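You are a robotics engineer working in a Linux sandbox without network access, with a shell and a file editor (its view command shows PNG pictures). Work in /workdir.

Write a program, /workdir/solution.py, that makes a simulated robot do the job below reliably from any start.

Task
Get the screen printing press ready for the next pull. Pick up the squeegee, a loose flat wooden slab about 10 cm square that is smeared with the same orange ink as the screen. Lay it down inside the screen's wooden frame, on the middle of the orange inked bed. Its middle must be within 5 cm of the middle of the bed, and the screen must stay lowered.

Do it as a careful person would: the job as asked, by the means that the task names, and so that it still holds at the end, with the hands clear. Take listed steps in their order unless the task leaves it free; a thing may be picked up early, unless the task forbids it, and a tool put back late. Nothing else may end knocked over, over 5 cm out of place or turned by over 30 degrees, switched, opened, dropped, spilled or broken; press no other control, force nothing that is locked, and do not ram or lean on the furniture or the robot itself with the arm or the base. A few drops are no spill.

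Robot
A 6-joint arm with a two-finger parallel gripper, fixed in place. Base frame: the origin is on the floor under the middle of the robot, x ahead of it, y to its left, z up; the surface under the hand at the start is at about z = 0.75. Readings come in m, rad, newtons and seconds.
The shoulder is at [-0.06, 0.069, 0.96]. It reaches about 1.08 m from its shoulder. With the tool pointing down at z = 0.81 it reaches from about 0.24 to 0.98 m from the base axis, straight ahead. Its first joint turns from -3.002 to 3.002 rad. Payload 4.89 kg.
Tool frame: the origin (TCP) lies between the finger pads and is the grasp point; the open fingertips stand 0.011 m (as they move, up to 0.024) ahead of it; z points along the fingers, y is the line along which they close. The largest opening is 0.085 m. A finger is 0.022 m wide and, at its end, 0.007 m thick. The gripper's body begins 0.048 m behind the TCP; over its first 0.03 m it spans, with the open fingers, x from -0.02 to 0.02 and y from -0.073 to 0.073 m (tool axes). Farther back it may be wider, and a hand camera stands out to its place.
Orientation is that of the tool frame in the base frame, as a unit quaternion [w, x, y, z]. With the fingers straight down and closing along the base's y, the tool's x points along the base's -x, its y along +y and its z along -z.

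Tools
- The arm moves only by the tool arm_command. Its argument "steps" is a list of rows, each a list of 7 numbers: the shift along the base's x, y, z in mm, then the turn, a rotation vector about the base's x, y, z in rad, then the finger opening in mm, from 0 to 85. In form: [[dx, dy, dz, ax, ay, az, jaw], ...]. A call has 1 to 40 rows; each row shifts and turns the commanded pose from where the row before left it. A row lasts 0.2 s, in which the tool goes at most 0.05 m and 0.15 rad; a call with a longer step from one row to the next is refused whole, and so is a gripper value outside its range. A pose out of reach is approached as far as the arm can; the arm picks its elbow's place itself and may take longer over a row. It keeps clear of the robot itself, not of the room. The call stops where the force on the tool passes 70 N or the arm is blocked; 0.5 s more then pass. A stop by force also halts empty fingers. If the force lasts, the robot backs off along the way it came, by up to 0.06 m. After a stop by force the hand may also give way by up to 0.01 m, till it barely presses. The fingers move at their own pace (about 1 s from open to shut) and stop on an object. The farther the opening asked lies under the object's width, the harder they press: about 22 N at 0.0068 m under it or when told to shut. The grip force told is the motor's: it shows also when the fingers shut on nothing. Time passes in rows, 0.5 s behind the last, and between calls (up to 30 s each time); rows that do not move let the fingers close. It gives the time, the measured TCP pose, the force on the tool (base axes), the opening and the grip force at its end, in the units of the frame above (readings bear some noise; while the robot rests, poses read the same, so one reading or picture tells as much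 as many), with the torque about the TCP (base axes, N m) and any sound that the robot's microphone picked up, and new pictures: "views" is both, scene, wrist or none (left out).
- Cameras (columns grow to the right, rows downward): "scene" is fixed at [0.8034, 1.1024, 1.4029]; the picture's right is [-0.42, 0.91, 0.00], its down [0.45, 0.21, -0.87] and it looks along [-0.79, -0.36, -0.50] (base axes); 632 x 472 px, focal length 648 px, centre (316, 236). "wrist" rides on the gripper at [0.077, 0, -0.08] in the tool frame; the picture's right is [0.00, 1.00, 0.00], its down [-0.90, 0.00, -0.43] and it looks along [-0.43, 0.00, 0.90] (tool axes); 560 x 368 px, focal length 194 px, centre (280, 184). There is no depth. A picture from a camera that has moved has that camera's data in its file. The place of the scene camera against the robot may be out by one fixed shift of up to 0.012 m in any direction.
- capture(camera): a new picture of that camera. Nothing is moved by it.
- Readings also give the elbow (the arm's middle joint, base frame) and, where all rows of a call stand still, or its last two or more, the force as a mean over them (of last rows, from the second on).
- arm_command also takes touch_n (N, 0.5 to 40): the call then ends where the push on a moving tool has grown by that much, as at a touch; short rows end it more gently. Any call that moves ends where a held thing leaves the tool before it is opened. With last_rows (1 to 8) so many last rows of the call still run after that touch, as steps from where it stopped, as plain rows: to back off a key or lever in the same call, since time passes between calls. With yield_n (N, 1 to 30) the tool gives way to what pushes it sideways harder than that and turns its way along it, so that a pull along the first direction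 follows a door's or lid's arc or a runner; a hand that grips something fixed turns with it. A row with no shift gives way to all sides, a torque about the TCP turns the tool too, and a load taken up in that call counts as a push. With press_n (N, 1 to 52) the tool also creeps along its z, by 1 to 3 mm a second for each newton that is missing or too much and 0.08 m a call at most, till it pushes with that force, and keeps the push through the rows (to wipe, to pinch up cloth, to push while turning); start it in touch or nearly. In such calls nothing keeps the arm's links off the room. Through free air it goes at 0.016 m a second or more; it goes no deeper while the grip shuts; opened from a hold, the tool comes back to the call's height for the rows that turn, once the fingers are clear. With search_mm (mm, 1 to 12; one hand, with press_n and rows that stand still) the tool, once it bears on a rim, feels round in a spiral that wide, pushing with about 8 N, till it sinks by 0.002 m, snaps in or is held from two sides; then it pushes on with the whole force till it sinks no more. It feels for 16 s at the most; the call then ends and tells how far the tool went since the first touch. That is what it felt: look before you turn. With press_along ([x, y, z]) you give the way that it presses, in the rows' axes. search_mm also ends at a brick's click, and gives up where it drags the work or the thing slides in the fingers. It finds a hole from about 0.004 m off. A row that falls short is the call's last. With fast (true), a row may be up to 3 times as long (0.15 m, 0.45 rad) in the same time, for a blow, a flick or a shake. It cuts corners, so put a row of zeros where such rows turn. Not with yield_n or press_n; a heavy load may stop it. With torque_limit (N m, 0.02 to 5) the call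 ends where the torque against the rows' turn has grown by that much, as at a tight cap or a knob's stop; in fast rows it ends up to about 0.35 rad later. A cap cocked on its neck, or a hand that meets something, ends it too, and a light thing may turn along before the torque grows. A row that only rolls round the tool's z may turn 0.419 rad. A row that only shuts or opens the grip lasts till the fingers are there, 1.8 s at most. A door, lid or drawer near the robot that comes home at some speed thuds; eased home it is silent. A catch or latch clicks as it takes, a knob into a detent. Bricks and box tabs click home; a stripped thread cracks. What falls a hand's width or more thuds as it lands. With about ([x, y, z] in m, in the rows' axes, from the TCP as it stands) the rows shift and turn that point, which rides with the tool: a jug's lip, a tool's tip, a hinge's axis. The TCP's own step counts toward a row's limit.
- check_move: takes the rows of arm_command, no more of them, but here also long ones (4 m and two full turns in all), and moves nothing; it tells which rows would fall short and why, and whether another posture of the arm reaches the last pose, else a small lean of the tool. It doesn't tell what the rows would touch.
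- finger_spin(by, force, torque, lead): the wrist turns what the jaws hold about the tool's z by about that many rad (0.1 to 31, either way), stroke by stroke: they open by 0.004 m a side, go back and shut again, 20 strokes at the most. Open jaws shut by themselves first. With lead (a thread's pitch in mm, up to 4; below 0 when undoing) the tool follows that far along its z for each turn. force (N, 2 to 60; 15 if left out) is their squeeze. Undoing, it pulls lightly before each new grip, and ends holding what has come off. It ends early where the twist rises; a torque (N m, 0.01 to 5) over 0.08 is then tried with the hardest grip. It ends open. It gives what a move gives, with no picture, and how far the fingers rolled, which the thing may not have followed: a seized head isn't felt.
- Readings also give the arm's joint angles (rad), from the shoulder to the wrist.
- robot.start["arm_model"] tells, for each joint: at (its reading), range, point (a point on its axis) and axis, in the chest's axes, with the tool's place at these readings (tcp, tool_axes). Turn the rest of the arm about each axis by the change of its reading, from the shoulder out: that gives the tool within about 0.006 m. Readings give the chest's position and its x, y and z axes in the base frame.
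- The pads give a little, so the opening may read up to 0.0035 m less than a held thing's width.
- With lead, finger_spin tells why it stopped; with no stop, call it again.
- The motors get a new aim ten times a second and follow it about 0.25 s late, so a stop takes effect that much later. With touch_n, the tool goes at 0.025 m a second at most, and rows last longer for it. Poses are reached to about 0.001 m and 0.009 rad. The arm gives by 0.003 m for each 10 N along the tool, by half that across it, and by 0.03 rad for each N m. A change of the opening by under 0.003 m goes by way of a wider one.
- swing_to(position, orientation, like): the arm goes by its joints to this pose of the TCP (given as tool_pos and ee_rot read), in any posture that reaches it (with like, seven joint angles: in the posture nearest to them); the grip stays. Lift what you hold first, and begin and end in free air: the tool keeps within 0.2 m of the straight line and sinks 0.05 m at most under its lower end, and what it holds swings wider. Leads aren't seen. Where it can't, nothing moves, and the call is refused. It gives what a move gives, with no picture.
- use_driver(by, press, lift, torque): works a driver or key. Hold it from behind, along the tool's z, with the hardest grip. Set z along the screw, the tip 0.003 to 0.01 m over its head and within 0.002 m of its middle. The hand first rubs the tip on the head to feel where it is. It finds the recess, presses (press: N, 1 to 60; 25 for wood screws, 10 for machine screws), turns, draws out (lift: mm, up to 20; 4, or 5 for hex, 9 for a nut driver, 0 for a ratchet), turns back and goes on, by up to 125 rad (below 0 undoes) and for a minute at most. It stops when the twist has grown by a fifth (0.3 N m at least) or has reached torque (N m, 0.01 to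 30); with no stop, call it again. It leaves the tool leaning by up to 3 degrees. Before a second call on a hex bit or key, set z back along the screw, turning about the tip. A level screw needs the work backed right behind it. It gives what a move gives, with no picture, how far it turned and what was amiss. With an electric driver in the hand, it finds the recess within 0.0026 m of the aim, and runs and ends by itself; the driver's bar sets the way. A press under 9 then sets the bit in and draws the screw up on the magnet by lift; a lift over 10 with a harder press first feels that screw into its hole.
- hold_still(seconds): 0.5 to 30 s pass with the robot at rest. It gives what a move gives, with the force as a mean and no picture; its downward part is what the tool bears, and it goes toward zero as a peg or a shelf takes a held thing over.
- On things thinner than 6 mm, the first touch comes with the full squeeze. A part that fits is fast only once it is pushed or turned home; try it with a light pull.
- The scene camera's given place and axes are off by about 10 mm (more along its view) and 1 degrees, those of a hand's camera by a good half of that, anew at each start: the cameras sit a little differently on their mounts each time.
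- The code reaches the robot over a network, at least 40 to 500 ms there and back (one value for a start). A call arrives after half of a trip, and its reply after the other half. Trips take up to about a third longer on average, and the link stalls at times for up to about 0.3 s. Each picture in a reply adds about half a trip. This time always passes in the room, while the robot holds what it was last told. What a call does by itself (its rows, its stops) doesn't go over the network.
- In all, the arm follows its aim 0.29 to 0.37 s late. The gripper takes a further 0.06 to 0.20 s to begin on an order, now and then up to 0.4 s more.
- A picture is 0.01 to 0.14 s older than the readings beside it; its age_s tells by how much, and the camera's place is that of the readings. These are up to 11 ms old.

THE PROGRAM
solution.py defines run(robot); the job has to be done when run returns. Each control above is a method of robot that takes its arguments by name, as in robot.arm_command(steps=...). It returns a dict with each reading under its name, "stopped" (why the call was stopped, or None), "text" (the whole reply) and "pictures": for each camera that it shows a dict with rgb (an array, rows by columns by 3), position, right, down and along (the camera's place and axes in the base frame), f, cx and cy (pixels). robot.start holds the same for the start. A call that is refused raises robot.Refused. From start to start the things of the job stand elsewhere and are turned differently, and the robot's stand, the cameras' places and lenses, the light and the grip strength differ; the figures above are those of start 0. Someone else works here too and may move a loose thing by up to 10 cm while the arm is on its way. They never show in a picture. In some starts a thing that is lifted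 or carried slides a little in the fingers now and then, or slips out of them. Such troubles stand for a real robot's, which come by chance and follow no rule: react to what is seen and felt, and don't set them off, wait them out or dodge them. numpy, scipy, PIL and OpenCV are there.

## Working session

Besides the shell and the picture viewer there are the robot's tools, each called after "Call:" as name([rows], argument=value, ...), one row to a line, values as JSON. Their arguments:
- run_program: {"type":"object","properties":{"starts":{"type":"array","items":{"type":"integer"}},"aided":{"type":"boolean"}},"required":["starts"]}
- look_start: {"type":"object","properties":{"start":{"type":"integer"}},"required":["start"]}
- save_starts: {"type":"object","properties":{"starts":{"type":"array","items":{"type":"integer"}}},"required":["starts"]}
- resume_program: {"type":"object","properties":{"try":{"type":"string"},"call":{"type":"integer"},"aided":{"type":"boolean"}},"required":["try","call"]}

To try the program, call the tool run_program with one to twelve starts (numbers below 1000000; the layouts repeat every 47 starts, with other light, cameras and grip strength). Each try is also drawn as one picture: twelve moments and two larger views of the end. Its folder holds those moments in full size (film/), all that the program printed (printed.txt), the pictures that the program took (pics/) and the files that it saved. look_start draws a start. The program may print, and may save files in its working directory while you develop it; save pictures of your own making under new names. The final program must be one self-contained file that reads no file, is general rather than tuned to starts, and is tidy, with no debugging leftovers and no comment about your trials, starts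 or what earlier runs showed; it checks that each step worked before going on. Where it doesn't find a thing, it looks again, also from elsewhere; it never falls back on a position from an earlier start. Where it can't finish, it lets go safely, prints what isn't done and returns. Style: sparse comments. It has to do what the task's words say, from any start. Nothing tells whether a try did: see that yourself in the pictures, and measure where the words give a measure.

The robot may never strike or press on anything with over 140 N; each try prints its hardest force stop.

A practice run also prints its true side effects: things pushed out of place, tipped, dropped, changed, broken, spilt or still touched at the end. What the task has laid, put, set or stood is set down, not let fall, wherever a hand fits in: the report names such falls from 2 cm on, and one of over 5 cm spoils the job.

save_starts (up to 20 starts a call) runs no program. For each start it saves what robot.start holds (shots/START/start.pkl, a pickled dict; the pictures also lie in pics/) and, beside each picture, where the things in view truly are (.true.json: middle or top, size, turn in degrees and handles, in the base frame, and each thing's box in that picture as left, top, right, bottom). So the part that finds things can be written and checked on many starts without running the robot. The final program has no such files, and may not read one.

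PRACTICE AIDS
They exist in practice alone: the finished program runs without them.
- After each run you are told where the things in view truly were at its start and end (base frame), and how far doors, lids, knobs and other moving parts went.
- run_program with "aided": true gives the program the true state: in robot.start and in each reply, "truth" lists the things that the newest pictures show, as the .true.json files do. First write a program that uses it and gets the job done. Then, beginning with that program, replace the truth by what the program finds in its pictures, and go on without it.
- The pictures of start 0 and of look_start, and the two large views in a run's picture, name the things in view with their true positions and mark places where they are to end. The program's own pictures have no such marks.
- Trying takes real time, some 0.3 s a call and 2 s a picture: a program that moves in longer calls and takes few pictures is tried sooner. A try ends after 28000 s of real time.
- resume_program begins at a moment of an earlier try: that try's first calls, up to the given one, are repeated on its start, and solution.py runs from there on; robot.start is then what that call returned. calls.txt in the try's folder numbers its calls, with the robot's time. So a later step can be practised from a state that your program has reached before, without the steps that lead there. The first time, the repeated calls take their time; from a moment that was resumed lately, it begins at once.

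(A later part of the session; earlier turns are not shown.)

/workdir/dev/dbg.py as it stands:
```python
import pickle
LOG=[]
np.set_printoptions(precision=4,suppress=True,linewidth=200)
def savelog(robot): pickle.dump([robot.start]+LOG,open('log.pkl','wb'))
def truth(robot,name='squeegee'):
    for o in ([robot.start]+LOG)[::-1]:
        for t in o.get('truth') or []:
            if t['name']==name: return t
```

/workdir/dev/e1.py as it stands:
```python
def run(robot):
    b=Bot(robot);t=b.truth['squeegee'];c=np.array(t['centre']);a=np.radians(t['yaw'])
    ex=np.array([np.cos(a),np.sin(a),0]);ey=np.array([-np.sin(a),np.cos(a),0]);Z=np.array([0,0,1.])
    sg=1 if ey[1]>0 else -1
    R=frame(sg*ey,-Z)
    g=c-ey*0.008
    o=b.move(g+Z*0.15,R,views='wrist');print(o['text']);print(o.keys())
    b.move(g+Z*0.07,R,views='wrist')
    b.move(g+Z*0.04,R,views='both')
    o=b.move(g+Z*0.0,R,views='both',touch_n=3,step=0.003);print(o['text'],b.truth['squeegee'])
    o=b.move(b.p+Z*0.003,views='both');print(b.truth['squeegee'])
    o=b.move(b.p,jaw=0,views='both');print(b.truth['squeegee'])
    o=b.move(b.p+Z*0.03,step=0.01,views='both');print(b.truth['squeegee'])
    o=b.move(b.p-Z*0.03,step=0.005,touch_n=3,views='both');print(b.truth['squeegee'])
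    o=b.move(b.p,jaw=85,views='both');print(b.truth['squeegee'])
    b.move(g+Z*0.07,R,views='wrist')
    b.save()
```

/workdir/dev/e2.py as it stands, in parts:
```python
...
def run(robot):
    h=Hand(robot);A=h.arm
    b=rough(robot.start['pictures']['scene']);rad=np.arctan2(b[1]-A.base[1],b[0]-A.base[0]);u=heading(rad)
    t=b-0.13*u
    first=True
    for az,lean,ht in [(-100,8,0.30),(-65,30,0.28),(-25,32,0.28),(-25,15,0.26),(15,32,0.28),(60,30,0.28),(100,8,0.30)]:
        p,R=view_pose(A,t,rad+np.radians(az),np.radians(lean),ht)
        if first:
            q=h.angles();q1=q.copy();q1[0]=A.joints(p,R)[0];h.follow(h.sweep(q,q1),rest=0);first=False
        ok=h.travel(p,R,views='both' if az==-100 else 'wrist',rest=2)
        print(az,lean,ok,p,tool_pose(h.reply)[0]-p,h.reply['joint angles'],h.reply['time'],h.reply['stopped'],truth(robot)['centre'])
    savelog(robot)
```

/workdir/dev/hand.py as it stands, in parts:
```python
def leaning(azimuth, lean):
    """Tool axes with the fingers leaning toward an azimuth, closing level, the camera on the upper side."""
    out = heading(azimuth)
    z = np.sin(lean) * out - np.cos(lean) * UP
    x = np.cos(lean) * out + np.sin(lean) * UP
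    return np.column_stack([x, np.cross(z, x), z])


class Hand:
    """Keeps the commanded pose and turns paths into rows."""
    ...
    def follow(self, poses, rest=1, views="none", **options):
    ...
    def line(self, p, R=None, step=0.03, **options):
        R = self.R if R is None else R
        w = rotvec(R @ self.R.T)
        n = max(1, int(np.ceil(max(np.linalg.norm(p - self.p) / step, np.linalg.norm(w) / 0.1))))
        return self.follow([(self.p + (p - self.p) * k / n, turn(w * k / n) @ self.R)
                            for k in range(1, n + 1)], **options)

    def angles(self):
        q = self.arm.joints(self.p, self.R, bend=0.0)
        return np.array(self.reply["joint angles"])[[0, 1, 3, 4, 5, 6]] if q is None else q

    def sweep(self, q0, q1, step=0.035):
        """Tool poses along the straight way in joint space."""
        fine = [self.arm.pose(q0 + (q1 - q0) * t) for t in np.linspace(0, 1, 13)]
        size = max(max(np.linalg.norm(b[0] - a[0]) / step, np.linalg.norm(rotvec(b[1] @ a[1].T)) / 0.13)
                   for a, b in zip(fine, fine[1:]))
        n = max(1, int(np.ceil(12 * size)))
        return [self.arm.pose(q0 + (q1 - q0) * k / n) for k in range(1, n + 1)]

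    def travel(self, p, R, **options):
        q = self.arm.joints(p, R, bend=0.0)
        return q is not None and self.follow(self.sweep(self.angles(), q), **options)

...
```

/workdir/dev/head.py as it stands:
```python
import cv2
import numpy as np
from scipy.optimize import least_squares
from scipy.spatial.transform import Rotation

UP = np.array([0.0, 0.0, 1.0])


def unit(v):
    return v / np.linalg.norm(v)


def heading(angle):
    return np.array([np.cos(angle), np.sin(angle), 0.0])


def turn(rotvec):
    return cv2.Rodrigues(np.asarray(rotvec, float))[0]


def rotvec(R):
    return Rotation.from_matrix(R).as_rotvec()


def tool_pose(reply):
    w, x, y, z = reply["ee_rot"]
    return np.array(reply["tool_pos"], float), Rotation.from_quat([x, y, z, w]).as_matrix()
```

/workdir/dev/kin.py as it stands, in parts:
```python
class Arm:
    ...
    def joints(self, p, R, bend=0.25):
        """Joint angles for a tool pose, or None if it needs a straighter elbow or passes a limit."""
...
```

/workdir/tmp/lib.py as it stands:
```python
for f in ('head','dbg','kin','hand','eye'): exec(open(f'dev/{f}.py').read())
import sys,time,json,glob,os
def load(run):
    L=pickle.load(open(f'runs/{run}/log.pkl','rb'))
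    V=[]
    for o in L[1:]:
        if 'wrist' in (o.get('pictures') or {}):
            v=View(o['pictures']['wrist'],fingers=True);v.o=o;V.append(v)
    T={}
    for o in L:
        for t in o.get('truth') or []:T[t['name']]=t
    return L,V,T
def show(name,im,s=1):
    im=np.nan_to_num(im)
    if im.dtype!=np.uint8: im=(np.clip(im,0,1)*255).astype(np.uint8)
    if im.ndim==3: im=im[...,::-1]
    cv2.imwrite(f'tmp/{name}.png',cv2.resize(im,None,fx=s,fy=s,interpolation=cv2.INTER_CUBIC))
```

```bash
cd /workdir; cat > tmp/t6.py <<'E'
exec(open('tmp/lib.py').read())
for run in sys.argv[1:]:
  L=pickle.load(open(f'runs/{run}/log.pkl','rb'))
  for o in L:
    if 'tool_pos' in o and 'ft_torque' in o:
        p,R=tool_pose(o);print(o['time'],p,'az %.1f roll %.2f'%(np.degrees(np.arctan2(R[1,2],R[0,2])),np.degrees(R[2,1])),o['force'],o['ft_torque'],o['joint angles'][3])
E
python3 tmp/t6.py 006_start4; tail -12 runs/006_start4/calls.txt | cut -c1-200; python3 -c "
import pickle
L=pickle.load(open('/workdir/runs/006_start4/log.pkl','rb'));print(L[7]['text']);print(L[8].keys(),L[8]['text'])"
```

```text
0.0 [0.4251 0.3607 1.0561] az 0.0 roll 0.00 [0.4, 0.0, 1.1] [0.0, -0.01, 0.03] 1.763
2.9 [0.0955 0.5134 1.0557] az 47.2 roll 0.03 [0.1, -0.1, -0.2] [-0.01, -0.04, 0.0] 1.765
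7.8 [0.2291 0.9707 0.9545] az 82.2 roll -0.28 [0.6, 0.0, 0.1] [-0.02, 0.02, 0.01] 0.714
9.3 [0.2301 0.97   0.8837] az 82.3 roll -0.23 [-0.3, 0.2, -0.1] [-0.03, 0.0, 0.02] 0.782
11.7 [0.2288 0.9702 0.8741] az 82.2 roll -0.16 [-0.4, 0.1, 0.9] [-0.01, -0.01, 0.0] 0.787
17.7 [0.2285 0.9703 0.8739] az 106.8 roll 0.10 [-0.5, 2.4, 6.8] [0.01, 0.17, -0.12] 0.709
20.7 [0.21   0.9698 0.8738] az 106.9 roll 0.13 [0.8, 1.1, 6.4] [0.05, -0.04, -0.03] 0.737
23.9 [0.2092 0.9889 0.8741] az 107.2 roll -0.06 [-0.4, -1.8, 7.7] [-0.04, 0.06, 0.06] 0.588
27.1 [0.2091 0.9713 0.8741] az 107.1 roll -0.00 [-0.2, 3.1, 5.8] [0.05, 0.02, -0.01] 0.73
28.5 [0.2091 0.9693 0.9212] az 106.7 roll 0.23 [0.8, 0.5, -0.7] [0.01, -0.01, -0.04] 0.698
5 11.7 s arm_command
6 11.8 s capture
7 17.7 s arm_command
8 17.8 s capture
9 20.7 s arm_command
10 20.8 s capture
11 23.9 s arm_command
12 24.0 s capture
13 27.1 s arm_command
14 27.2 s capture
15 28.5 s arm_command
16 28.6 s capture
time: 17.7
tool_pos: [0.2285, 0.9703, 0.8739]
ee_rot: [-0.243, 0.567, 0.766, 0.181]
force: [-0.5, 2.4, 6.8]
ft_torque: [0.01, 0.17, -0.12]
finger_gap: 0.0602
grasp_force: 0.7
joint angles: [1.169, 1.148, 0.0, 0.709, 2.356, 1.192, 2.541]
elbow: [0.2035, 0.3613, 1.1338]
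joints allow a turn about the tool's z of: [0.524, -5.585]
chest position: [-0.0, -0.0, 0.9599]
chest axes: [[1.0, 0.0, 0.0], [0.0, 1.0, 0.0001], [0.0, -0.0001, 1.0]]
dict_keys(['stopped', 'text', 'taken', 'truth', 'pictures']) taken
```

```bash
cd /workdir; cat > dev/e3.py <<'E'
def tip_ahead(gap): 
    return 0.011+np.sqrt(0.0568**2-(gap/2-0.0055)**2)-0.04304
def rep(h,robot,s):
    o=h.robot.capture(camera='wrist');LOG.append(o);t=truth(robot);r=h.reply
    print(s,np.array(r['tool_pos']),'F',r['force'],r['ft_torque'],'gap',r['finger_gap'],'|',t['centre'],t['yaw'],t['tilt'],(r['stopped'] or '')[:30])
def run(robot):
    h=Hand(robot);A=h.arm;t=truth(robot);c=np.array(t['centre']);ex=heading(np.radians(t['yaw']));ey=np.cross(UP,ex)
    rad=np.arctan2(c[1]-A.base[1],c[0]-A.base[0])
    R=leaning(rad+np.radians(2),np.radians(35));top=c-0.0075*ey+UP*0.009
    p=top-tip_ahead(.07)*R[:,2]+0.011*R[:,0]
    q=h.angles();q1=q.copy();q1[0]=A.joints(p,R)[0];h.follow(h.sweep(q,q1),rest=0)
    h.jaw=70.;h.travel(p+UP*0.08,R);h.line(p+UP*0.01)
    h.line(p-UP*0.01,step=0.002,touch_n=3)
    N=12;P=dict(press_n=N,press_along=[0,0,-1])
    h.follow([],rest=5,**P);rep(h,robot,'press')
    for k in range(2):
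        out=np.cross(h.R[:,1],-UP);out=unit(h.R[:,2]*[1,1,0])
        tau=np.array(h.reply['ft_torque'])@out
        h.follow([(h.p,turn(out*tau*0.03)@h.R)],rest=3,**P);rep(h,robot,'bal')
    def twist(deg,shift):
        p0,R0=h.p,h.R;n=abs(deg)//2;piv=p0+tip_ahead(.07)*R0[:,2]-0.011*R0[:,0]
        h.follow([(piv+np.array(shift)*k/n+turn(UP*np.radians(deg)*k/n)@(p0-piv),turn(UP*np.radians(deg)*k/n)@R0) for k in range(1,n+1)],**P);rep(h,robot,f'turn {deg} {shift}')
    twist(24,[0,0,0]);twist(-24,[0,0,0]);
    twist(24,[0,0.02,0]);twist(-24,[0,-0.02,0])
    h.line(h.p+UP*0.05,views='both');rep(h,robot,'up')
    savelog(robot)
E
cat dev/head.py dev/dbg.py dev/kin.py dev/hand.py dev/e3.py > solution.py
```

```text
(no output)
```

Call:
run_program(starts=[4,18], aided=true)

```text
start 4: the program ran to its end; ended at 32 s after 20 calls; force stops 0; side effects: none; picture: runs/007_start4/film.png
truly, at the start (base frame, m): squeegee middle [0.232, 0.979, 0.843], turned -21.0 degrees; inked screen bed top [0.193, 1.056, 0.834], turned 0.0 degrees; rubber band middle [0.581, 0.459, 0.751], turned 0.0 degrees; jar lid middle [0.626, 0.564, 0.813], turned 0.0 degrees; cord offcut middle [0.582, 0.511, 0.752]; rubber band middle [0.65, 0.489, 0.755], turned 0.0 degrees; rubber band middle [0.655, 0.48, 0.754], turned 0.0 degrees; pigment jar middle [0.626, 0.564, 0.784], turned 0.0 degrees; bottle cap middle [0.753, 0.554, 0.89], turned -72.0 degrees; masking tape wad middle [0.715, 0.432, 0.758], turned -25.0 degrees; power lead middle [0.58, 0.619, 0.755]; cardboard disc middle [0.685, 0.522, 0.751], turned 0.0 degrees; cardboard disc middle [0.71, 0.483, 0.751], turned 0.0 degrees; cardboard sheet middle [0.74, 0.375, 0.752], turned 0.0 degrees
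truly, at the end (base frame, m): squeegee middle [0.232, 0.971, 0.843], turned -22.0 degrees; inked screen bed top [0.193, 1.056, 0.834], turned 0.0 degrees; printing screen middle [0.195, 1.06, 0.85], turned to -0.0 degrees (shut 0.0, open 68.0); plastic sleeve middle [0.147, 0.853, 0.83]; sleeve block middle [0.218, 0.868, 0.753], turned 90.0 degrees; sleeve block middle [0.172, 0.867, 0.753], turned 91.0 degrees; sleeve block middle [0.175, 0.8, 0.837], turned 2.0 degrees; plastic sleeve middle [0.174, 0.799, 0.84]; plastic sleeve middle [0.174, 0.798, 0.84]; sleeve block middle [0.174, 0.799, 0.832], turned 2.0 degrees; sleeve block middle [0.126, 0.868, 0.753], turned 88.0 degrees; plastic sleeve middle [0.413, 0.888, 0.759]; plastic sleeve middle [0.419, 0.895, 0.759]; sleeve block middle [0.42, 0.906, 0.754], turned -96.0 degrees; sleeve block middle [0.425, 0.897, 0.757], turned -97.0 degrees; sleeve block middle [0.413, 0.87, 0.751], turned -95.0 degrees
truly, parts that move: printing screen turns from 0 (shut) to 68 (open) degrees: -0 at the start, -0 to -0 on the way, -0 at the end
press [0.229  0.9715 0.8717] F [0.1, -1.5, 11.6] [-0.02, 0.02, 0.0] gap 0.0714 | [0.231, 0.979, 0.843] -21.0 0 
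bal [0.229  0.9715 0.8717] F [0.1, -0.7, 11.6] [0.02, 0.07, -0.02] gap 0.0714 | [0.231, 0.979, 0.843] -21.0 0 
bal [0.229  0.9715 0.8717] F [-0.7, -1.3, 11.4] [-0.03, 0.06, 0.02] gap 0.0714 | [0.231, 0.979, 0.843] -21.0 0 
turn 24 [0, 0, 0] [0.229  0.9716 0.8716] F [-2.3, 2.7, 12.4] [0.01, 0.12, -0.28] gap 0.0714 | [0.231, 0.975, 0.843] -9.0 0 
turn -24 [0, 0, 0] [0.2292 0.9723 0.8712] F [0.1, 0.9, 12.9] [-0.04, -0.13, 0.28] gap 0.0721 | [0.232, 0.971, 0.843] -21.0 0 
turn 24 [0, 0.02, 0] [0.2294 0.9914 0.8708] F [-0.4, 0.7, 14.2] [-0.04, 0.14, -0.2] gap 0.0723 | [0.233, 0.989, 0.843] -2.0 0 
turn -24 [0, -0.02, 0] [0.2293 0.973  0.8713] F [0.4, 4.8, 13.1] [0.06, -0.1, 0.18] gap 0.0714 | [0.232, 0.971, 0.843] -22.0 0 
up [0.2294 0.9719 0.8809] F [0.3, 0.4, 1.1] [-0.04, -0.04, 0.03] gap 0.0703 | [0.232, 0.971, 0.843] -22.0 0 stopped in row 3: the held thi

start 18: the program ran to its end; ended at 30 s after 20 calls; force stops 0; side effects: none; picture: runs/007_start18/film.png
truly, at the start (base frame, m): squeegee middle [0.246, 0.946, 0.877], turned -176.0 degrees; inked screen bed top [0.143, 1.056, 0.834], turned 0.0 degrees; cloth scrap middle [-0.308, 0.526, 0.751]; flowered cloth middle [-0.212, 0.643, 0.753]; foam offcut middle [-0.144, 0.635, 0.752]
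truly, at the end (base frame, m): squeegee middle [0.235, 0.952, 0.876], turned 165.0 degrees; inked screen bed top [0.143, 1.056, 0.834], turned 0.0 degrees; printing screen middle [0.145, 1.06, 0.85], turned to -0.0 degrees (shut 0.0, open 68.0); sleeve block middle [0.168, 0.868, 0.753], turned 90.0 degrees; plastic sleeve middle [0.097, 0.853, 0.83]; plastic sleeve middle [0.363, 0.888, 0.759]; plastic sleeve middle [0.369, 0.895, 0.759]; sleeve block middle [0.37, 0.906, 0.754], turned -96.0 degrees; sleeve block middle [0.375, 0.897, 0.757], turned -97.0 degrees; plastic sleeve middle [0.124, 0.799, 0.84]; sleeve block middle [0.125, 0.8, 0.837], turned 2.0 degrees; plastic sleeve middle [0.124, 0.798, 0.84]; sleeve block middle [0.124, 0.799, 0.832], turned 2.0 degrees; sleeve block middle [0.363, 0.87, 0.751], turned -95.0 degrees; sleeve block middle [0.122, 0.867, 0.753], turned 91.0 degrees; knotted cover bag middle [0.378, 1.148, 0.897]
truly, parts that move: printing screen turns from 0 (shut) to 68 (open) degrees: -0 at the start, -0 to -0 on the way, -0 at the end
press [0.2456 0.9526 0.905 ] F [0.2, -0.5, 11.5] [-0.02, -0.01, -0.07] gap 0.0717 | [0.246, 0.945, 0.877] -176.0 0 
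bal [0.2456 0.9526 0.905 ] F [-0.3, 0.6, 12.2] [-0.01, -0.01, -0.04] gap 0.0717 | [0.246, 0.945, 0.877] -176.0 0 
bal [0.2456 0.9526 0.905 ] F [-0.6, 0.5, 11.9] [0.0, -0.04, -0.05] gap 0.0717 | [0.246, 0.945, 0.877] -176.0 0 
turn 24 [0, 0, 0] [0.2454 0.9535 0.9038] F [-1.2, 0.0, 12.4] [0.02, 0.06, -0.22] gap 0.0731 | [0.244, 0.948, 0.877] -172.0 2 
turn -24 [0, 0, 0] [0.2448 0.9525 0.904 ] F [-0.8, -0.8, 11.7] [0.0, 0.04, 0.18] gap 0.073 | [0.242, 0.948, 0.877] 165.0 2 
turn 24 [0, 0.02, 0] [0.2448 0.9733 0.8993] F [-0.6, -1.7, 9.2] [-0.06, 0.08, 0.02] gap 0.0745 | [0.24, 0.957, 0.877] 175.0 12 
turn -24 [0, -0.02, 0] [0.2439 0.9542 0.9005] F [-1.0, 3.6, 13.0] [0.02, 0.18, 0.05] gap 0.0731 | [0.237, 0.951, 0.876] 164.0 9 
up [0.2463 0.9541 0.9123] F [0.3, 0.1, 0.5] [0.01, -0.04, -0.01] gap 0.0692 | [0.235, 0.952, 0.876] 165.0 10 stopped in row 3: the held thi
```

```bash
cd /workdir
ls runs/007_start4/pics | tr '\n' ' '; python3 - <<'E'
import cv2,glob,numpy as np
a=cv2.imread(sorted(glob.glob('/workdir/runs/007_start4/pics/*scene.png'))[-1]);b=cv2.imread(sorted(glob.glob('/workdir/runs/007_start18/pics/*scene.png'))[-1])
cv2.imwrite('/workdir/tmp/a.png',cv2.resize(np.hstack([a,b]),None,fx=1.5,fy=1.5,interpolation=cv2.INTER_CUBIC))
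E
```

```text
000_scene.json 000_scene.png 000_wrist.json 000_wrist.png 008_wrist.json 008_wrist.png 010_wrist.json 010_wrist.png 012_wrist.json 012_wrist.png 015_wrist.json 015_wrist.png 017_wrist.json 017_wrist.png 020_wrist.json 020_wrist.png 022_wrist.json 022_wrist.png 023_scene.json 023_scene.png 023_wrist.json 023_wrist.png 024_wrist.json 024_wrist.png 
```

View /workdir/tmp/a.png

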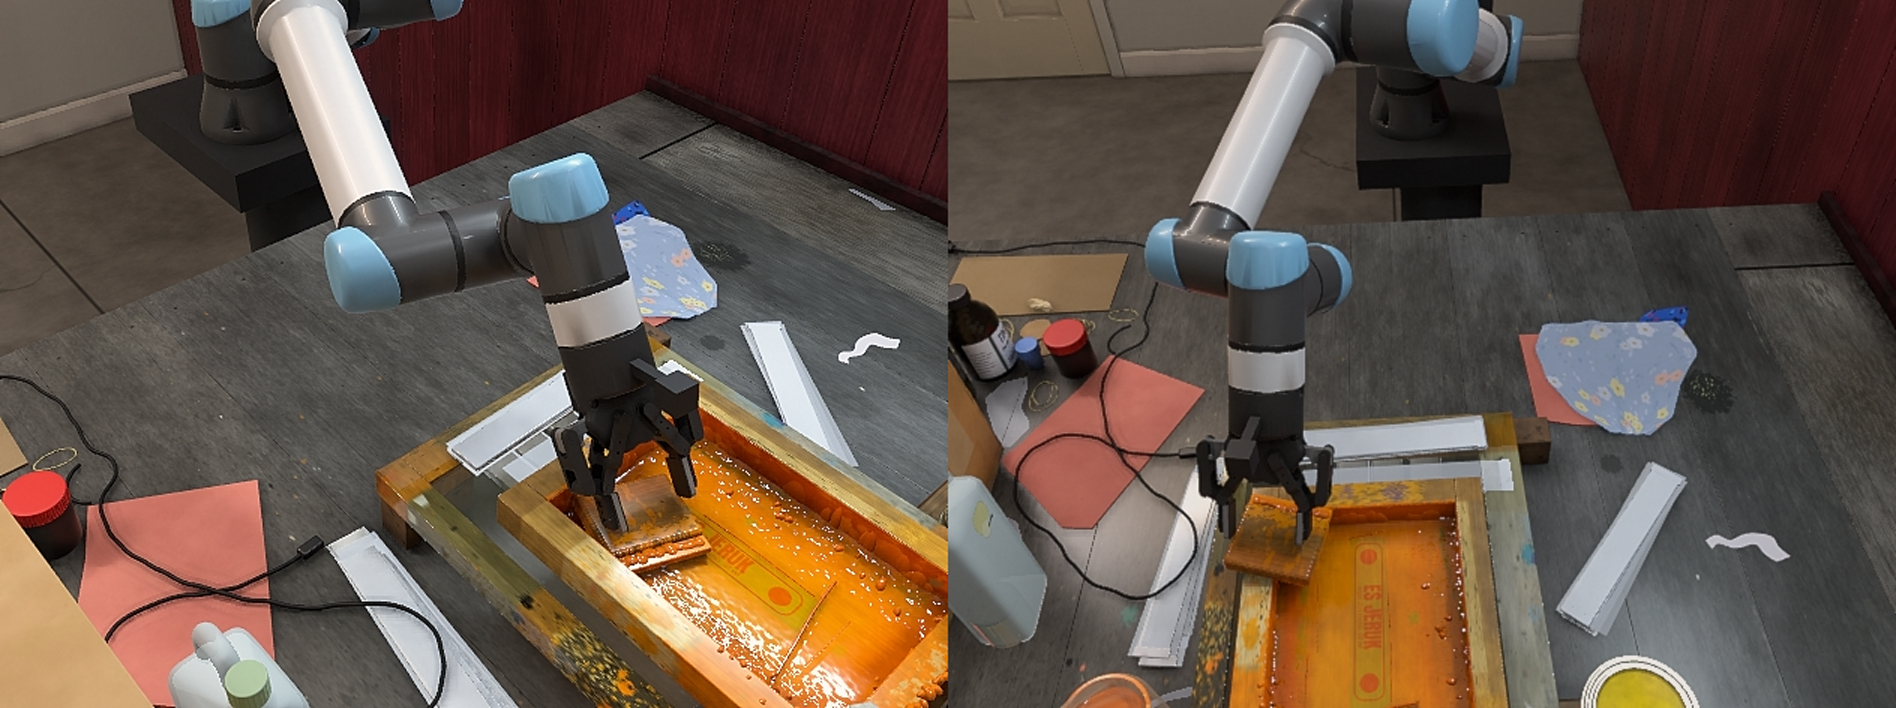

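```bash
cd /workdir; python3 - <<'E'
s=open('dev/e2.py').read()
s=s.replace("[(-100,8,0.30),(-65,30,0.28),(-25,32,0.28),(-25,15,0.26),(15,32,0.28),(60,30,0.28),(100,8,0.30)]","[(-25,38,0.28),(-65,30,0.28),(-120,8,0.29),(120,8,0.29),(60,30,0.28),(15,30,0.28)]")
s=s.replace("views='both' if az==-100 else 'wrist'","views='wrist'").replace("t=b-0.13*u","t=b-0.10*u")
s=s.replace("print(az,lean,ok,p,tool_pose(h.reply)[0]-p,h.reply['joint angles'],h.reply['time'],h.reply['stopped'],truth(robot)['centre'])","print(int(ok),h.reply['time'],truth(robot)['centre'],end=';')")
open('dev/e2.py','w').write(s)
E
cat dev/head.py dev/dbg.py dev/kin.py dev/hand.py dev/e2.py > solution.py
```

```text
(no output)
```

Call:
run_program(starts=[0,2,3,6,8,12,14,16,20,21,25,27], aided=true)

```text
start 0: the program ran to its end; ended at 29 s after 7 calls; force stops 0; side effects: none; picture: runs/008_start0/film.png
truly, at the start (base frame, m): squeegee middle [0.213, 0.888, 0.877], turned 124.0 degrees; inked screen bed top [0.093, 1.056, 0.834], turned 0.0 degrees
truly, at the end (base frame, m): squeegee middle [0.213, 0.888, 0.877], turned 124.0 degrees; inked screen bed top [0.093, 1.056, 0.834], turned 0.0 degrees; plastic sleeve middle [0.074, 0.798, 0.84]; plastic sleeve middle [0.074, 0.799, 0.84]; sleeve block middle [0.075, 0.8, 0.837], turned 2.0 degrees; sleeve block middle [0.074, 0.799, 0.832], turned 2.0 degrees; plastic sleeve middle [0.047, 0.853, 0.83]; sleeve block middle [0.118, 0.868, 0.753], turned 90.0 degrees; sleeve block middle [0.072, 0.867, 0.753], turned 91.0 degrees; sleeve block middle [0.026, 0.868, 0.753], turned 88.0 degrees; printing screen middle [0.095, 1.06, 0.85], turned to -0.0 degrees (shut 0.0, open 68.0); plastic sleeve middle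 [0.313, 0.888, 0.759]; plastic sleeve middle [0.319, 0.895, 0.759]; sleeve block middle [0.325, 0.897, 0.757], turned -97.0 degrees; sleeve block middle [0.32, 0.906, 0.754], turned -96.0 degrees; knotted cover bag middle [0.328, 1.148, 0.897]
truly, parts that move: printing screen turns from 0 (shut) to 68 (open) degrees: -0 at the start, -0 to -0 on the way, -0 at the end
1 10.1 [0.213, 0.888, 0.877];1 13.0 [0.213, 0.888, 0.877];1 16.6 [0.213, 0.888, 0.877];1 21.8 [0.213, 0.888, 0.877];1 25.2 [0.213, 0.888, 0.877];1 28.4 [0.213, 0.888, 0.877];

start 2: the program ran to its end; ended at 28 s after 7 calls; force stops 0; side effects: none; picture: runs/008_start2/film.png
truly, at the start (base frame, m): squeegee middle [0.322, 0.892, 0.877], turned -135.0 degrees; inked screen bed top [0.193, 1.006, 0.834], turned 0.0 degrees; cloth scrap middle [-0.258, 0.476, 0.751]; flowered cloth middle [-0.162, 0.593, 0.753]
truly, at the end (base frame, m): squeegee middle [0.322, 0.892, 0.877], turned -135.0 degrees; inked screen bed top [0.193, 1.006, 0.834], turned 0.0 degrees; plastic sleeve middle [0.174, 0.748, 0.84]; plastic sleeve middle [0.174, 0.749, 0.84]; sleeve block middle [0.175, 0.75, 0.837], turned 2.0 degrees; sleeve block middle [0.174, 0.749, 0.832], turned 2.0 degrees; plastic sleeve middle [0.147, 0.803, 0.83]; sleeve block middle [0.172, 0.817, 0.753], turned 91.0 degrees; sleeve block middle [0.218, 0.818, 0.753], turned 90.0 degrees; sleeve block middle [0.126, 0.818, 0.753], turned 88.0 degrees; printing screen middle [0.195, 1.01, 0.85], turned to -0.0 degrees (shut 0.0, open 68.0); plastic sleeve middle [0.413, 0.838, 0.759]; sleeve block middle [0.413, 0.82, 0.751], turned -95.0 degrees; plastic sleeve middle [0.419, 0.845, 0.759]; lead connector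 middle [0.439, 0.688, 0.755], turned -175.0 degrees; sleeve block middle [0.425, 0.847, 0.757], turned -97.0 degrees
truly, parts that move: printing screen turns from 0 (shut) to 68 (open) degrees: -0 at the start, -0 to -0 on the way, -0 at the end
1 11.0 [0.322, 0.892, 0.877];1 13.7 [0.322, 0.892, 0.877];1 16.9 [0.322, 0.892, 0.877];1 21.7 [0.322, 0.892, 0.877];1 25.0 [0.322, 0.892, 0.877];1 27.8 [0.322, 0.892, 0.877];

start 3: the program ran to its end; ended at 26 s after 7 calls; force stops 0; side effects: none; picture: runs/008_start3/film.png
truly, at the start (base frame, m): squeegee middle [0.266, 0.76, 0.847], turned 146.0 degrees; inked screen bed top [0.143, 1.006, 0.834], turned 0.0 degrees; jar lid middle [0.576, 0.514, 0.813], turned 0.0 degrees; bottle cap middle [0.703, 0.504, 0.89], turned -72.0 degrees; pigment jar middle [0.576, 0.514, 0.784], turned 0.0 degrees; cord offcut middle [0.532, 0.461, 0.752]; power lead middle [0.53, 0.569, 0.755]; rubber band middle [0.531, 0.409, 0.751], turned 0.0 degrees; bottle cap middle [0.641, 0.506, 0.785], turned 0.0 degrees; rubber band middle [0.6, 0.439, 0.755], turned 0.0 degrees; foam mat middle [0.509, 0.66, 0.752]; rubber band middle [0.605, 0.43, 0.754], turned 0.0 degrees; lead connector middle [0.389, 0.688, 0.755], turned -175.0 degrees; bottle cap middle [0.745, 0.572, 0.89], turned -72.0 degrees; rubber band middle [0.613, 0.571, 0.751], turned 0.0 degrees; cardboard disc middle [0.635, 0.472, 0.751], turned 0.0 degrees
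truly, at the end (base frame, m): squeegee middle [0.266, 0.76, 0.847], turned 146.0 degrees; inked screen bed top [0.143, 1.006, 0.834], turned 0.0 degrees; plastic sleeve middle [0.126, 0.746, 0.841]; plastic sleeve middle [0.125, 0.748, 0.84]; sleeve block middle [0.125, 0.749, 0.837], turned 2.0 degrees; plastic sleeve middle [0.097, 0.803, 0.83]; sleeve block middle [0.124, 0.749, 0.832], turned 2.0 degrees; sleeve block middle [0.168, 0.818, 0.753], turned 90.0 degrees; sleeve block middle [0.122, 0.817, 0.753], turned 91.0 degrees; printing screen middle [0.145, 1.01, 0.85], turned to -0.0 degrees (shut 0.0, open 68.0); sleeve block middle [0.076, 0.818, 0.753], turned 88.0 degrees; plastic sleeve middle [0.363, 0.838, 0.759]; plastic sleeve middle [0.369, 0.845, 0.759]; sleeve block middle [0.375, 0.847, 0.757], turned -97.0 degrees; sleeve block middle [0.37, 0.856, 0.754], turned -96.0 degrees; knotted cover bag middle [0.378, 1.098, 0.897]
truly, parts that move: printing screen turns from 0 (shut) to 68 (open) degrees: -0 at the start, -0 to -0 on the way, -0 at the end
1 10.4 [0.266, 0.76, 0.847];1 12.8 [0.266, 0.76, 0.847];1 15.8 [0.266, 0.76, 0.847];1 20.5 [0.266, 0.76, 0.847];1 23.5 [0.266, 0.76, 0.847];1 26.1 [0.266, 0.76, 0.847];

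start 6: the program ran to its end; ended at 26 s after 7 calls; force stops 0; side effects: none; picture: runs/008_start6/film.png
truly, at the start (base frame, m): squeegee middle [0.271, 0.777, 0.857], turned 161.0 degrees; inked screen bed top [0.143, 1.006, 0.834], turned 0.0 degrees; jar lid middle [0.576, 0.514, 0.813], turned 0.0 degrees; bottle cap middle [0.703, 0.504, 0.89], turned -72.0 degrees; rubber band middle [0.531, 0.409, 0.751], turned 0.0 degrees; cord offcut middle [0.532, 0.461, 0.752]; pigment jar middle [0.576, 0.514, 0.784], turned 0.0 degrees; rubber band middle [0.6, 0.439, 0.755], turned 0.0 degrees; rubber band middle [0.605, 0.43, 0.754], turned 0.0 degrees; bottle cap middle [0.641, 0.506, 0.785], turned 0.0 degrees; rubber band middle [0.601, 0.432, 0.752], turned 0.0 degrees; rubber band middle [0.599, 0.438, 0.751], turned 0.0 degrees; power lead middle [0.53, 0.569, 0.755]; bottle cap middle [0.745, 0.572, 0.89], turned -72.0 degrees; small bottle middle [0.641, 0.506, 0.77], turned 0.0 degrees; ink bottle middle [0.703, 0.504, 0.822], turned -72.0 degrees
truly, at the end (base frame, m): squeegee middle [0.271, 0.777, 0.857], turned 161.0 degrees; inked screen bed top [0.143, 1.006, 0.834], turned 0.0 degrees; plastic sleeve middle [0.125, 0.748, 0.841]; plastic sleeve middle [0.124, 0.749, 0.84]; sleeve block middle [0.125, 0.749, 0.837], turned 2.0 degrees; sleeve block middle [0.124, 0.749, 0.832], turned 2.0 degrees; plastic sleeve middle [0.097, 0.803, 0.83]; sleeve block middle [0.122, 0.817, 0.753], turned 91.0 degrees; sleeve block middle [0.168, 0.818, 0.753], turned 90.0 degrees; sleeve block middle [0.076, 0.818, 0.753], turned 88.0 degrees; printing screen middle [0.145, 1.01, 0.85], turned to -0.0 degrees (shut 0.0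, open 68.0); plastic sleeve middle [0.363, 0.838, 0.759]; sleeve block middle [0.363, 0.82, 0.751], turned -95.0 degrees; plastic sleeve middle [0.369, 0.845, 0.759]; sleeve block middle [0.375, 0.847, 0.757], turned -97.0 degrees; sleeve block middle [0.37, 0.856, 0.754], turned -96.0 degrees
truly, parts that move: printing screen turns from 0 (shut) to 68 (open) degrees: -0 at the start, -0 to -0 on the way, -0 at the end
1 10.6 [0.271, 0.777, 0.857];1 13.0 [0.271, 0.777, 0.857];1 16.1 [0.271, 0.777, 0.857];1 20.7 [0.271, 0.777, 0.857];1 23.7 [0.271, 0.777, 0.857];1 26.3 [0.271, 0.777, 0.857];

start 8: the program crashed; ended at 12 s after 3 calls; force stops 0; side effects: none; picture: runs/008_start8/film.png
truly, at the start (base frame, m): squeegee middle [0.131, 0.975, 0.843], turned -65.0 degrees; inked screen bed top [0.143, 1.056, 0.834], turned 0.0 degrees; rubber band middle [0.531, 0.459, 0.751], turned 0.0 degrees; jar lid middle [0.576, 0.564, 0.813], turned 0.0 degrees; cord offcut middle [0.532, 0.511, 0.752]
truly, at the end (base frame, m): squeegee middle [0.131, 0.975, 0.843], turned -65.0 degrees; inked screen bed top [0.143, 1.056, 0.834], turned 0.0 degrees; plastic sleeve middle [0.097, 0.853, 0.83]; plastic sleeve middle [0.124, 0.799, 0.84]; plastic sleeve middle [0.124, 0.798, 0.84]; sleeve block middle [0.125, 0.8, 0.837], turned 2.0 degrees; sleeve block middle [0.124, 0.799, 0.832], turned 2.0 degrees; printing screen middle [0.145, 1.06, 0.85], turned to -0.0 degrees (shut 0.0, open 68.0); sleeve block middle [0.076, 0.868, 0.753], turned 88.0 degrees; sleeve block middle [0.122, 0.867, 0.753], turned 91.0 degrees; sleeve block middle [0.168, 0.868, 0.753], turned 90.0 degrees; plastic sleeve middle [-0.163, 0.907, 0.761];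 sleeve block middle [-0.161, 0.909, 0.759], turned 51.0 degrees; plastic sleeve middle [-0.166, 0.91, 0.761]; plastic sleeve middle [-0.17, 0.913, 0.762]; ink tin middle [-0.088, 1.178, 0.87], turned 12.0 degrees
truly, parts that move: printing screen turns from 0 (shut) to 68 (open) degrees: -0 at the start, -0 to -0 on the way, -0 at the end
1 9.7 [0.131, 0.975, 0.843];1 12.2 [0.131, 0.975, 0.843];Traceback (most recent call last):
  File "<frozen runpy>", line 203, in _run_module_as_main
  File "<frozen runpy>", line 88, in _run_code
  File "solution.py", line 174, in run
    p,R=view_pose(A,t,rad+np.radians(az),np.radians(lean),ht)
    ^^^
TypeError: cannot unpack non-iterable NoneType object

start 12: the program ran to its end; ended at 29 s after 7 calls; force stops 0; side effects: none; picture: runs/008_start12/film.png
truly, at the start (base frame, m): squeegee middle [0.115, 0.916, 0.86], turned 120.0 degrees; inked screen bed top [0.093, 1.006, 0.834], turned 0.0 degrees; rubber band middle [0.481, 0.409, 0.751], turned 0.0 degrees; jar lid middle [0.526, 0.514, 0.813], turned 0.0 degrees; cord offcut middle [0.482, 0.461, 0.752]; rubber band middle [0.555, 0.43, 0.754], turned 0.0 degrees; rubber band middle [0.55, 0.439, 0.755], turned 0.0 degrees; rubber band middle [0.551, 0.432, 0.752], turned 0.0 degrees; rubber band middle [0.549, 0.438, 0.751], turned 0.0 degrees; pigment jar middle [0.526, 0.514, 0.784], turned 0.0 degrees; bottle cap middle [0.653, 0.504, 0.89], turned -72.0 degrees; masking tape wad middle [0.615, 0.382, 0.758], turned -25.0 degrees; bottle cap middle [0.591, 0.506, 0.785], turned 0.0 degrees; cardboard sheet middle [0.64, 0.325, 0.752], turned 0.0 degrees; cardboard disc middle [0.61, 0.433, 0.751], turned 0.0 degrees; cardboard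 disc middle [0.585, 0.472, 0.751], turned 0.0 degrees
truly, at the end (base frame, m): squeegee middle [0.118, 0.928, 0.843], turned 109.0 degrees; inked screen bed top [0.093, 1.006, 0.834], turned 0.0 degrees; plastic sleeve middle [0.074, 0.749, 0.84]; plastic sleeve middle [0.074, 0.748, 0.84]; sleeve block middle [0.075, 0.75, 0.837], turned 2.0 degrees; plastic sleeve middle [0.047, 0.803, 0.83]; sleeve block middle [0.074, 0.749, 0.832], turned 2.0 degrees; printing screen middle [0.095, 1.01, 0.85], turned to -0.0 degrees (shut 0.0, open 68.0); sleeve block middle [0.118, 0.818, 0.753], turned 90.0 degrees; sleeve block middle [0.072, 0.817, 0.753], turned 91.0 degrees; sleeve block middle [0.026, 0.818, 0.753], turned 88.0 degrees; plastic sleeve middle [0.313, 0.838, 0.759]; plastic sleeve middle [0.319, 0.845, 0.759]; sleeve block middle [0.313, 0.82, 0.751], turned -95.0 degrees; sleeve block middle [0.32, 0.856, 0.754], turned -96.0 degrees; sleeve block middle [0.325, 0.847, 0.757], turned -97.0 degrees
truly, parts that move: printing screen turns from 0 (shut) to 68 (open) degrees: -0 at the start, -0 to -0 on the way, -0 at the end
1 10.4 [0.115, 0.916, 0.86];1 13.2 [0.115, 0.916, 0.86];1 16.6 [0.115, 0.916, 0.86];1 21.7 [0.118, 0.928, 0.843];1 25.2 [0.118, 0.928, 0.843];1 28.3 [0.118, 0.928, 0.843];

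start 14: the program ran to its end; ended at 27 s after 7 calls; force stops 0; side effects: none; picture: runs/008_start14/film.png
truly, at the start (base frame, m): squeegee middle [0.373, 0.823, 0.772], turned 174.0 degrees; inked screen bed top [0.143, 1.006, 0.834], turned 0.0 degrees; jar lid middle [0.576, 0.514, 0.813], turned 0.0 degrees; bottle cap middle [0.703, 0.504, 0.89], turned -72.0 degrees; rubber band middle [0.531, 0.409, 0.751], turned 0.0 degrees; cord offcut middle [0.532, 0.461, 0.752]; pigment jar middle [0.576, 0.514, 0.784], turned 0.0 degrees; rubber band middle [0.6, 0.439, 0.755], turned 0.0 degrees; rubber band middle [0.605, 0.43, 0.754], turned 0.0 degrees; rubber band middle [0.601, 0.432, 0.752], turned 0.0 degrees; rubber band middle [0.599, 0.438, 0.751], turned 0.0 degrees; bottle cap middle [0.641, 0.506, 0.785], turned 0.0 degrees; masking tape wad middle [0.665, 0.382, 0.758], turned -25.0 degrees; ink bottle middle [0.703, 0.504, 0.822], turned -72.0 degrees; small bottle middle [0.641, 0.506, 0.77], turned 0.0 degrees; cardboard disc middle [0.635, 0.472, 0.751], turned 0.0 degrees
truly, at the end (base frame, m): squeegee middle [0.373, 0.823, 0.772], turned 174.0 degrees; inked screen bed top [0.143, 1.006, 0.834], turned 0.0 degrees; plastic sleeve middle [0.124, 0.748, 0.84]; plastic sleeve middle [0.124, 0.749, 0.84]; sleeve block middle [0.125, 0.75, 0.837], turned 2.0 degrees; sleeve block middle [0.124, 0.749, 0.832], turned 2.0 degrees; plastic sleeve middle [0.097, 0.803, 0.83]; sleeve block middle [0.168, 0.818, 0.753], turned 90.0 degrees; sleeve block middle [0.122, 0.817, 0.753], turned 91.0 degrees; sleeve block middle [0.076, 0.818, 0.753], turned 88.0 degrees; printing screen middle [0.145, 1.01, 0.85],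 turned to -0.0 degrees (shut 0.0, open 68.0); sleeve block middle [0.363, 0.82, 0.751], turned -95.0 degrees; plastic sleeve middle [0.374, 0.84, 0.759]; plastic sleeve middle [0.379, 0.847, 0.759]; sleeve block middle [0.37, 0.856, 0.754], turned -96.0 degrees; sleeve block middle [0.378, 0.847, 0.757], turned -97.0 degrees
truly, parts that move: printing screen turns from 0 (shut) to 68 (open) degrees: -0 at the start, -0 to -0 on the way, -0 at the end
1 10.6 [0.373, 0.823, 0.772];1 13.1 [0.373, 0.823, 0.772];1 16.1 [0.373, 0.823, 0.772];1 20.8 [0.373, 0.823, 0.772];1 23.8 [0.373, 0.823, 0.772];1 26.5 [0.373, 0.823, 0.772];

start 16: the program crashed; ended at 13 s after 3 calls; force stops 0; side effects: none; picture: runs/008_start16/film.png
truly, at the start (base frame, m): squeegee middle [0.13, 0.971, 0.857], turned -22.0 degrees; inked screen bed top [0.143, 1.056, 0.834], turned 0.0 degrees; rubber band middle [0.531, 0.459, 0.751], turned 0.0 degrees; jar lid middle [0.576, 0.564, 0.813], turned 0.0 degrees; cord offcut middle [0.532, 0.511, 0.752]; pigment jar middle [0.576, 0.564, 0.784], turned 0.0 degrees; power lead middle [0.53, 0.619, 0.755]; lead connector middle [0.389, 0.738, 0.755], turned -175.0 degrees; foam mat middle [0.509, 0.71, 0.752]; plastic sleeve middle [0.124, 0.798, 0.84]; plastic sleeve middle [0.124, 0.799, 0.84]; sleeve block middle [0.125, 0.8, 0.837], turned 2.0 degrees; bottle cap middle [0.641, 0.556, 0.785], turned 0.0 degrees; sleeve block middle [0.124, 0.799, 0.832], turned 2.0 degrees; bottle cap middle [0.703, 0.554, 0.89], turned -72.0 degrees
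truly, at the end (base frame, m): squeegee middle [0.13, 0.971, 0.857], turned -22.0 degrees; inked screen bed top [0.143, 1.056, 0.834], turned 0.0 degrees; plastic sleeve middle [0.097, 0.853, 0.83]; plastic sleeve middle [0.124, 0.799, 0.84]; plastic sleeve middle [0.124, 0.798, 0.84]; sleeve block middle [0.125, 0.8, 0.837], turned 2.0 degrees; sleeve block middle [0.124, 0.799, 0.832], turned 2.0 degrees; printing screen middle [0.145, 1.06, 0.85], turned to -0.0 degrees (shut 0.0, open 68.0); sleeve block middle [0.076, 0.868, 0.753], turned 88.0 degrees; sleeve block middle [0.122, 0.867, 0.753], turned 91.0 degrees; sleeve block middle [0.168, 0.868, 0.753], turned 90.0 degrees; tin lid middle [-0.088, 1.178, 0.944], turned 12.0 degrees; plastic sleeve middle [-0.163, 0.907, 0.761]; sleeve block middle [-0.161, 0.909, 0.759], turned 51.0 degrees; plastic sleeve middle [-0.166, 0.91, 0.761]; plastic sleeve middle [-0.17, 0.913, 0.762]
truly, parts that move: printing screen turns from 0 (shut) to 68 (open) degrees: -0 at the start, -0 to -0 on the way, -0 at the end
1 10.0 [0.13, 0.971, 0.857];1 12.6 [0.13, 0.971, 0.857];Traceback (most recent call last):
  File "<frozen runpy>", line 203, in _run_module_as_main
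  File "<frozen runpy>", line 88, in _run_code
  File "solution.py", line 174, in run
    p,R=view_pose(A,t,rad+np.radians(az),np.radians(lean),ht)
    ^^^
TypeError: cannot unpack non-iterable NoneType object

start 20: the program ran to its end; ended at 26 s after 7 calls; force stops 0; side effects: none; picture: runs/008_start20/film.png
truly, at the start (base frame, m): squeegee middle [0.184, 0.909, 0.843], turned -179.0 degrees; inked screen bed top [0.143, 1.006, 0.834], turned 0.0 degrees
truly, at the end (base frame, m): squeegee middle [0.184, 0.909, 0.843], turned -179.0 degrees; inked screen bed top [0.143, 1.006, 0.834], turned 0.0 degrees; plastic sleeve middle [0.124, 0.748, 0.84]; plastic sleeve middle [0.124, 0.749, 0.84]; sleeve block middle [0.125, 0.75, 0.837], turned 2.0 degrees; sleeve block middle [0.124, 0.749, 0.832], turned 2.0 degrees; plastic sleeve middle [0.097, 0.803, 0.83]; sleeve block middle [0.168, 0.818, 0.753], turned 90.0 degrees; sleeve block middle [0.122, 0.817, 0.753], turned 91.0 degrees; printing screen middle [0.145, 1.01, 0.85], turned to -0.0 degrees (shut 0.0, open 68.0); sleeve block middle [0.076, 0.818, 0.753], turned 88.0 degrees; plastic sleeve middle [0.363, 0.838, 0.759]; plastic sleeve middle [0.369, 0.845, 0.759]; sleeve block middle [0.375, 0.847, 0.757], turned -97.0 degrees; sleeve block middle [0.37, 0.856, 0.754], turned -96.0 degrees; knotted cover bag middle [0.378, 1.098, 0.897]
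truly, parts that move: printing screen turns from 0 (shut) to 68 (open) degrees: -0 at the start, -0 to -0 on the way, -0 at the end
1 9.4 [0.184, 0.909, 0.843];1 11.8 [0.184, 0.909, 0.843];1 14.9 [0.184, 0.909, 0.843];1 19.6 [0.184, 0.909, 0.843];1 22.7 [0.184, 0.909, 0.843];1 25.4 [0.184, 0.909, 0.843];

start 21: the program ran to its end; ended at 24 s after 7 calls; force stops 0; side effects: none; picture: runs/008_start21/film.png
truly, at the start (base frame, m): squeegee middle [0.853, -0.083, 0.877], turned 25.0 degrees; inked screen bed top [1.006, -0.043, 0.834], turned -90.0 degrees; plastic sleeve middle [0.748, -0.024, 0.84]; plastic sleeve middle [0.749, -0.024, 0.84]; sleeve block middle [0.75, -0.025, 0.837], turned -88.0 degrees; sleeve block middle [0.748, -0.024, 0.832], turned -88.0 degrees; lead connector middle [0.688, -0.289, 0.755], turned 95.0 degrees; jar lid middle [0.514, -0.476, 0.813], turned -90.0 degrees; cord offcut middle [0.461, -0.432, 0.752]; rubber band middle [0.408, -0.431, 0.751], turned -90.0 degrees; power lead middle [0.569, -0.43, 0.755]; pigment jar middle [0.514, -0.476, 0.784], turned -90.0 degrees
truly, at the end (base frame, m): squeegee middle [0.853, -0.083, 0.877], turned 25.0 degrees; inked screen bed top [1.006, -0.043, 0.834], turned -90.0 degrees; plastic sleeve middle [0.748, -0.024, 0.84]; plastic sleeve middle [0.749, -0.024, 0.84]; sleeve block middle [0.75, -0.025, 0.837], turned -88.0 degrees; sleeve block middle [0.748, -0.024, 0.832], turned -88.0 degrees; plastic sleeve middle [0.803, 0.002, 0.83]; sleeve block middle [0.818, -0.068, 0.753], turned 0.0 degrees; sleeve block middle [0.817, -0.022, 0.753], turned 1.0 degrees; printing screen middle [1.01, -0.045, 0.85], turned to -0.0 degrees (shut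 0.0, open 68.0); sleeve block middle [0.818, 0.024, 0.753], turned -2.0 degrees; plastic sleeve middle [0.838, -0.263, 0.759]; plastic sleeve middle [0.845, -0.269, 0.759]; sleeve block middle [0.847, -0.275, 0.757], turned 173.0 degrees; sleeve block middle [0.856, -0.27, 0.754], turned 174.0 degrees; lead connector middle [0.688, -0.289, 0.755], turned 95.0 degrees
truly, parts that move: printing screen turns from 0 (shut) to 68 (open) degrees: -0 at the start, -0 to -0 on the way, -0 at the end
1 7.1 [0.853, -0.083, 0.877];1 9.6 [0.853, -0.083, 0.877];1 12.7 [0.853, -0.083, 0.877];1 17.5 [0.853, -0.083, 0.877];1 20.6 [0.853, -0.083, 0.877];1 23.4 [0.853, -0.083, 0.877];

start 25: the program ran to its end; ended at 25 s after 7 calls; force stops 0; side effects: none; picture: runs/008_start25/film.png
truly, at the start (base frame, m): squeegee middle [0.152, 0.943, 0.843], turned -39.0 degrees; inked screen bed top [0.143, 1.006, 0.834], turned 0.0 degrees; plastic sleeve middle [0.124, 0.748, 0.84]; plastic sleeve middle [0.124, 0.749, 0.84]; sleeve block middle [0.125, 0.75, 0.837], turned 2.0 degrees; sleeve block middle [0.124, 0.749, 0.832], turned 2.0 degrees
truly, at the end (base frame, m): squeegee middle [0.152, 0.943, 0.843], turned -39.0 degrees; inked screen bed top [0.143, 1.006, 0.834], turned 0.0 degrees; plastic sleeve middle [0.124, 0.749, 0.84]; plastic sleeve middle [0.124, 0.748, 0.84]; sleeve block middle [0.125, 0.75, 0.837], turned 2.0 degrees; sleeve block middle [0.124, 0.749, 0.832], turned 2.0 degrees; plastic sleeve middle [0.097, 0.803, 0.83]; sleeve block middle [0.168, 0.818, 0.753], turned 90.0 degrees; sleeve block middle [0.122, 0.817, 0.753], turned 91.0 degrees; printing screen middle [0.145, 1.01, 0.85], turned to -0.0 degrees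 (shut 0.0, open 68.0); sleeve block middle [0.076, 0.818, 0.753], turned 88.0 degrees; plastic sleeve middle [0.363, 0.838, 0.759]; sleeve block middle [0.363, 0.82, 0.751], turned -95.0 degrees; plastic sleeve middle [0.369, 0.845, 0.759]; sleeve block middle [0.375, 0.847, 0.757], turned -97.0 degrees; sleeve block middle [0.37, 0.856, 0.754], turned -96.0 degrees
truly, parts that move: printing screen turns from 0 (shut) to 68 (open) degrees: -0 at the start, -0 to -0 on the way, -0 at the end
1 9.4 [0.152, 0.943, 0.843];1 11.8 [0.152, 0.943, 0.843];1 14.9 [0.152, 0.943, 0.843];1 19.6 [0.152, 0.943, 0.843];1 22.6 [0.152, 0.943, 0.843];1 25.2 [0.152, 0.943, 0.843];

start 27: the program ran to its end; ended at 26 s after 7 calls; force stops 0; side effects: none; picture: runs/008_start27/film.png
truly, at the start (base frame, m): squeegee middle [0.286, 0.789, 0.856], turned 52.0 degrees; inked screen bed top [0.143, 1.006, 0.834], turned 0.0 degrees; plastic sleeve middle [0.124, 0.748, 0.84]; plastic sleeve middle [0.124, 0.749, 0.84]; sleeve block middle [0.125, 0.75, 0.837], turned 2.0 degrees; sleeve block middle [0.124, 0.749, 0.832], turned 2.0 degrees; plastic sleeve middle [0.097, 0.803, 0.83]; foam offcut middle [-0.144, 0.585, 0.752]; sleeve block middle [0.076, 0.818, 0.753], turned 88.0 degrees; sleeve block middle [0.122, 0.817, 0.753], turned 91.0 degrees; flowered cloth middle [-0.212, 0.593, 0.753]; sleeve block middle [0.168, 0.818, 0.753], turned 90.0 degrees; plastic sleeve middle [-0.163, 0.857, 0.761]; sleeve block middle [-0.161, 0.859, 0.759], turned 51.0 degrees; plastic sleeve middle [-0.166, 0.86, 0.761]; sleeve block middle [-0.163, 0.858, 0.755], turned 52.0 degrees
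truly, at the end (base frame, m): squeegee middle [0.286, 0.789, 0.856], turned 52.0 degrees; inked screen bed top [0.143, 1.006, 0.834], turned 0.0 degrees; plastic sleeve middle [0.124, 0.749, 0.84]; plastic sleeve middle [0.124, 0.748, 0.84]; sleeve block middle [0.125, 0.75, 0.837], turned 2.0 degrees; plastic sleeve middle [0.097, 0.803, 0.83]; sleeve block middle [0.124, 0.749, 0.832], turned 2.0 degrees; printing screen middle [0.145, 1.01, 0.85], turned to -0.0 degrees (shut 0.0, open 68.0); sleeve block middle [0.168, 0.818, 0.753], turned 90.0 degrees; sleeve block middle [0.122, 0.817, 0.753], turned 91.0 degrees; sleeve block middle [0.076, 0.818, 0.753], turned 88.0 degrees; plastic sleeve middle [0.363, 0.838, 0.759]; plastic sleeve middle [0.369, 0.845, 0.759]; sleeve block middle [0.363, 0.82, 0.751], turned -95.0 degrees; sleeve block middle [0.37, 0.856, 0.754], turned -96.0 degrees; sleeve block middle [0.375, 0.847, 0.757], turned -97.0 degrees
truly, parts that move: printing screen turns from 0 (shut) to 68 (open) degrees: -0 at the start, -0 to -0 on the way, -0 at the end
1 8.9 [0.286, 0.789, 0.856];1 11.6 [0.286, 0.789, 0.856];1 14.8 [0.286, 0.789, 0.856];1 19.6 [0.286, 0.789, 0.856];1 22.8 [0.286, 0.789, 0.856];1 25.6 [0.286, 0.789, 0.856];
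```

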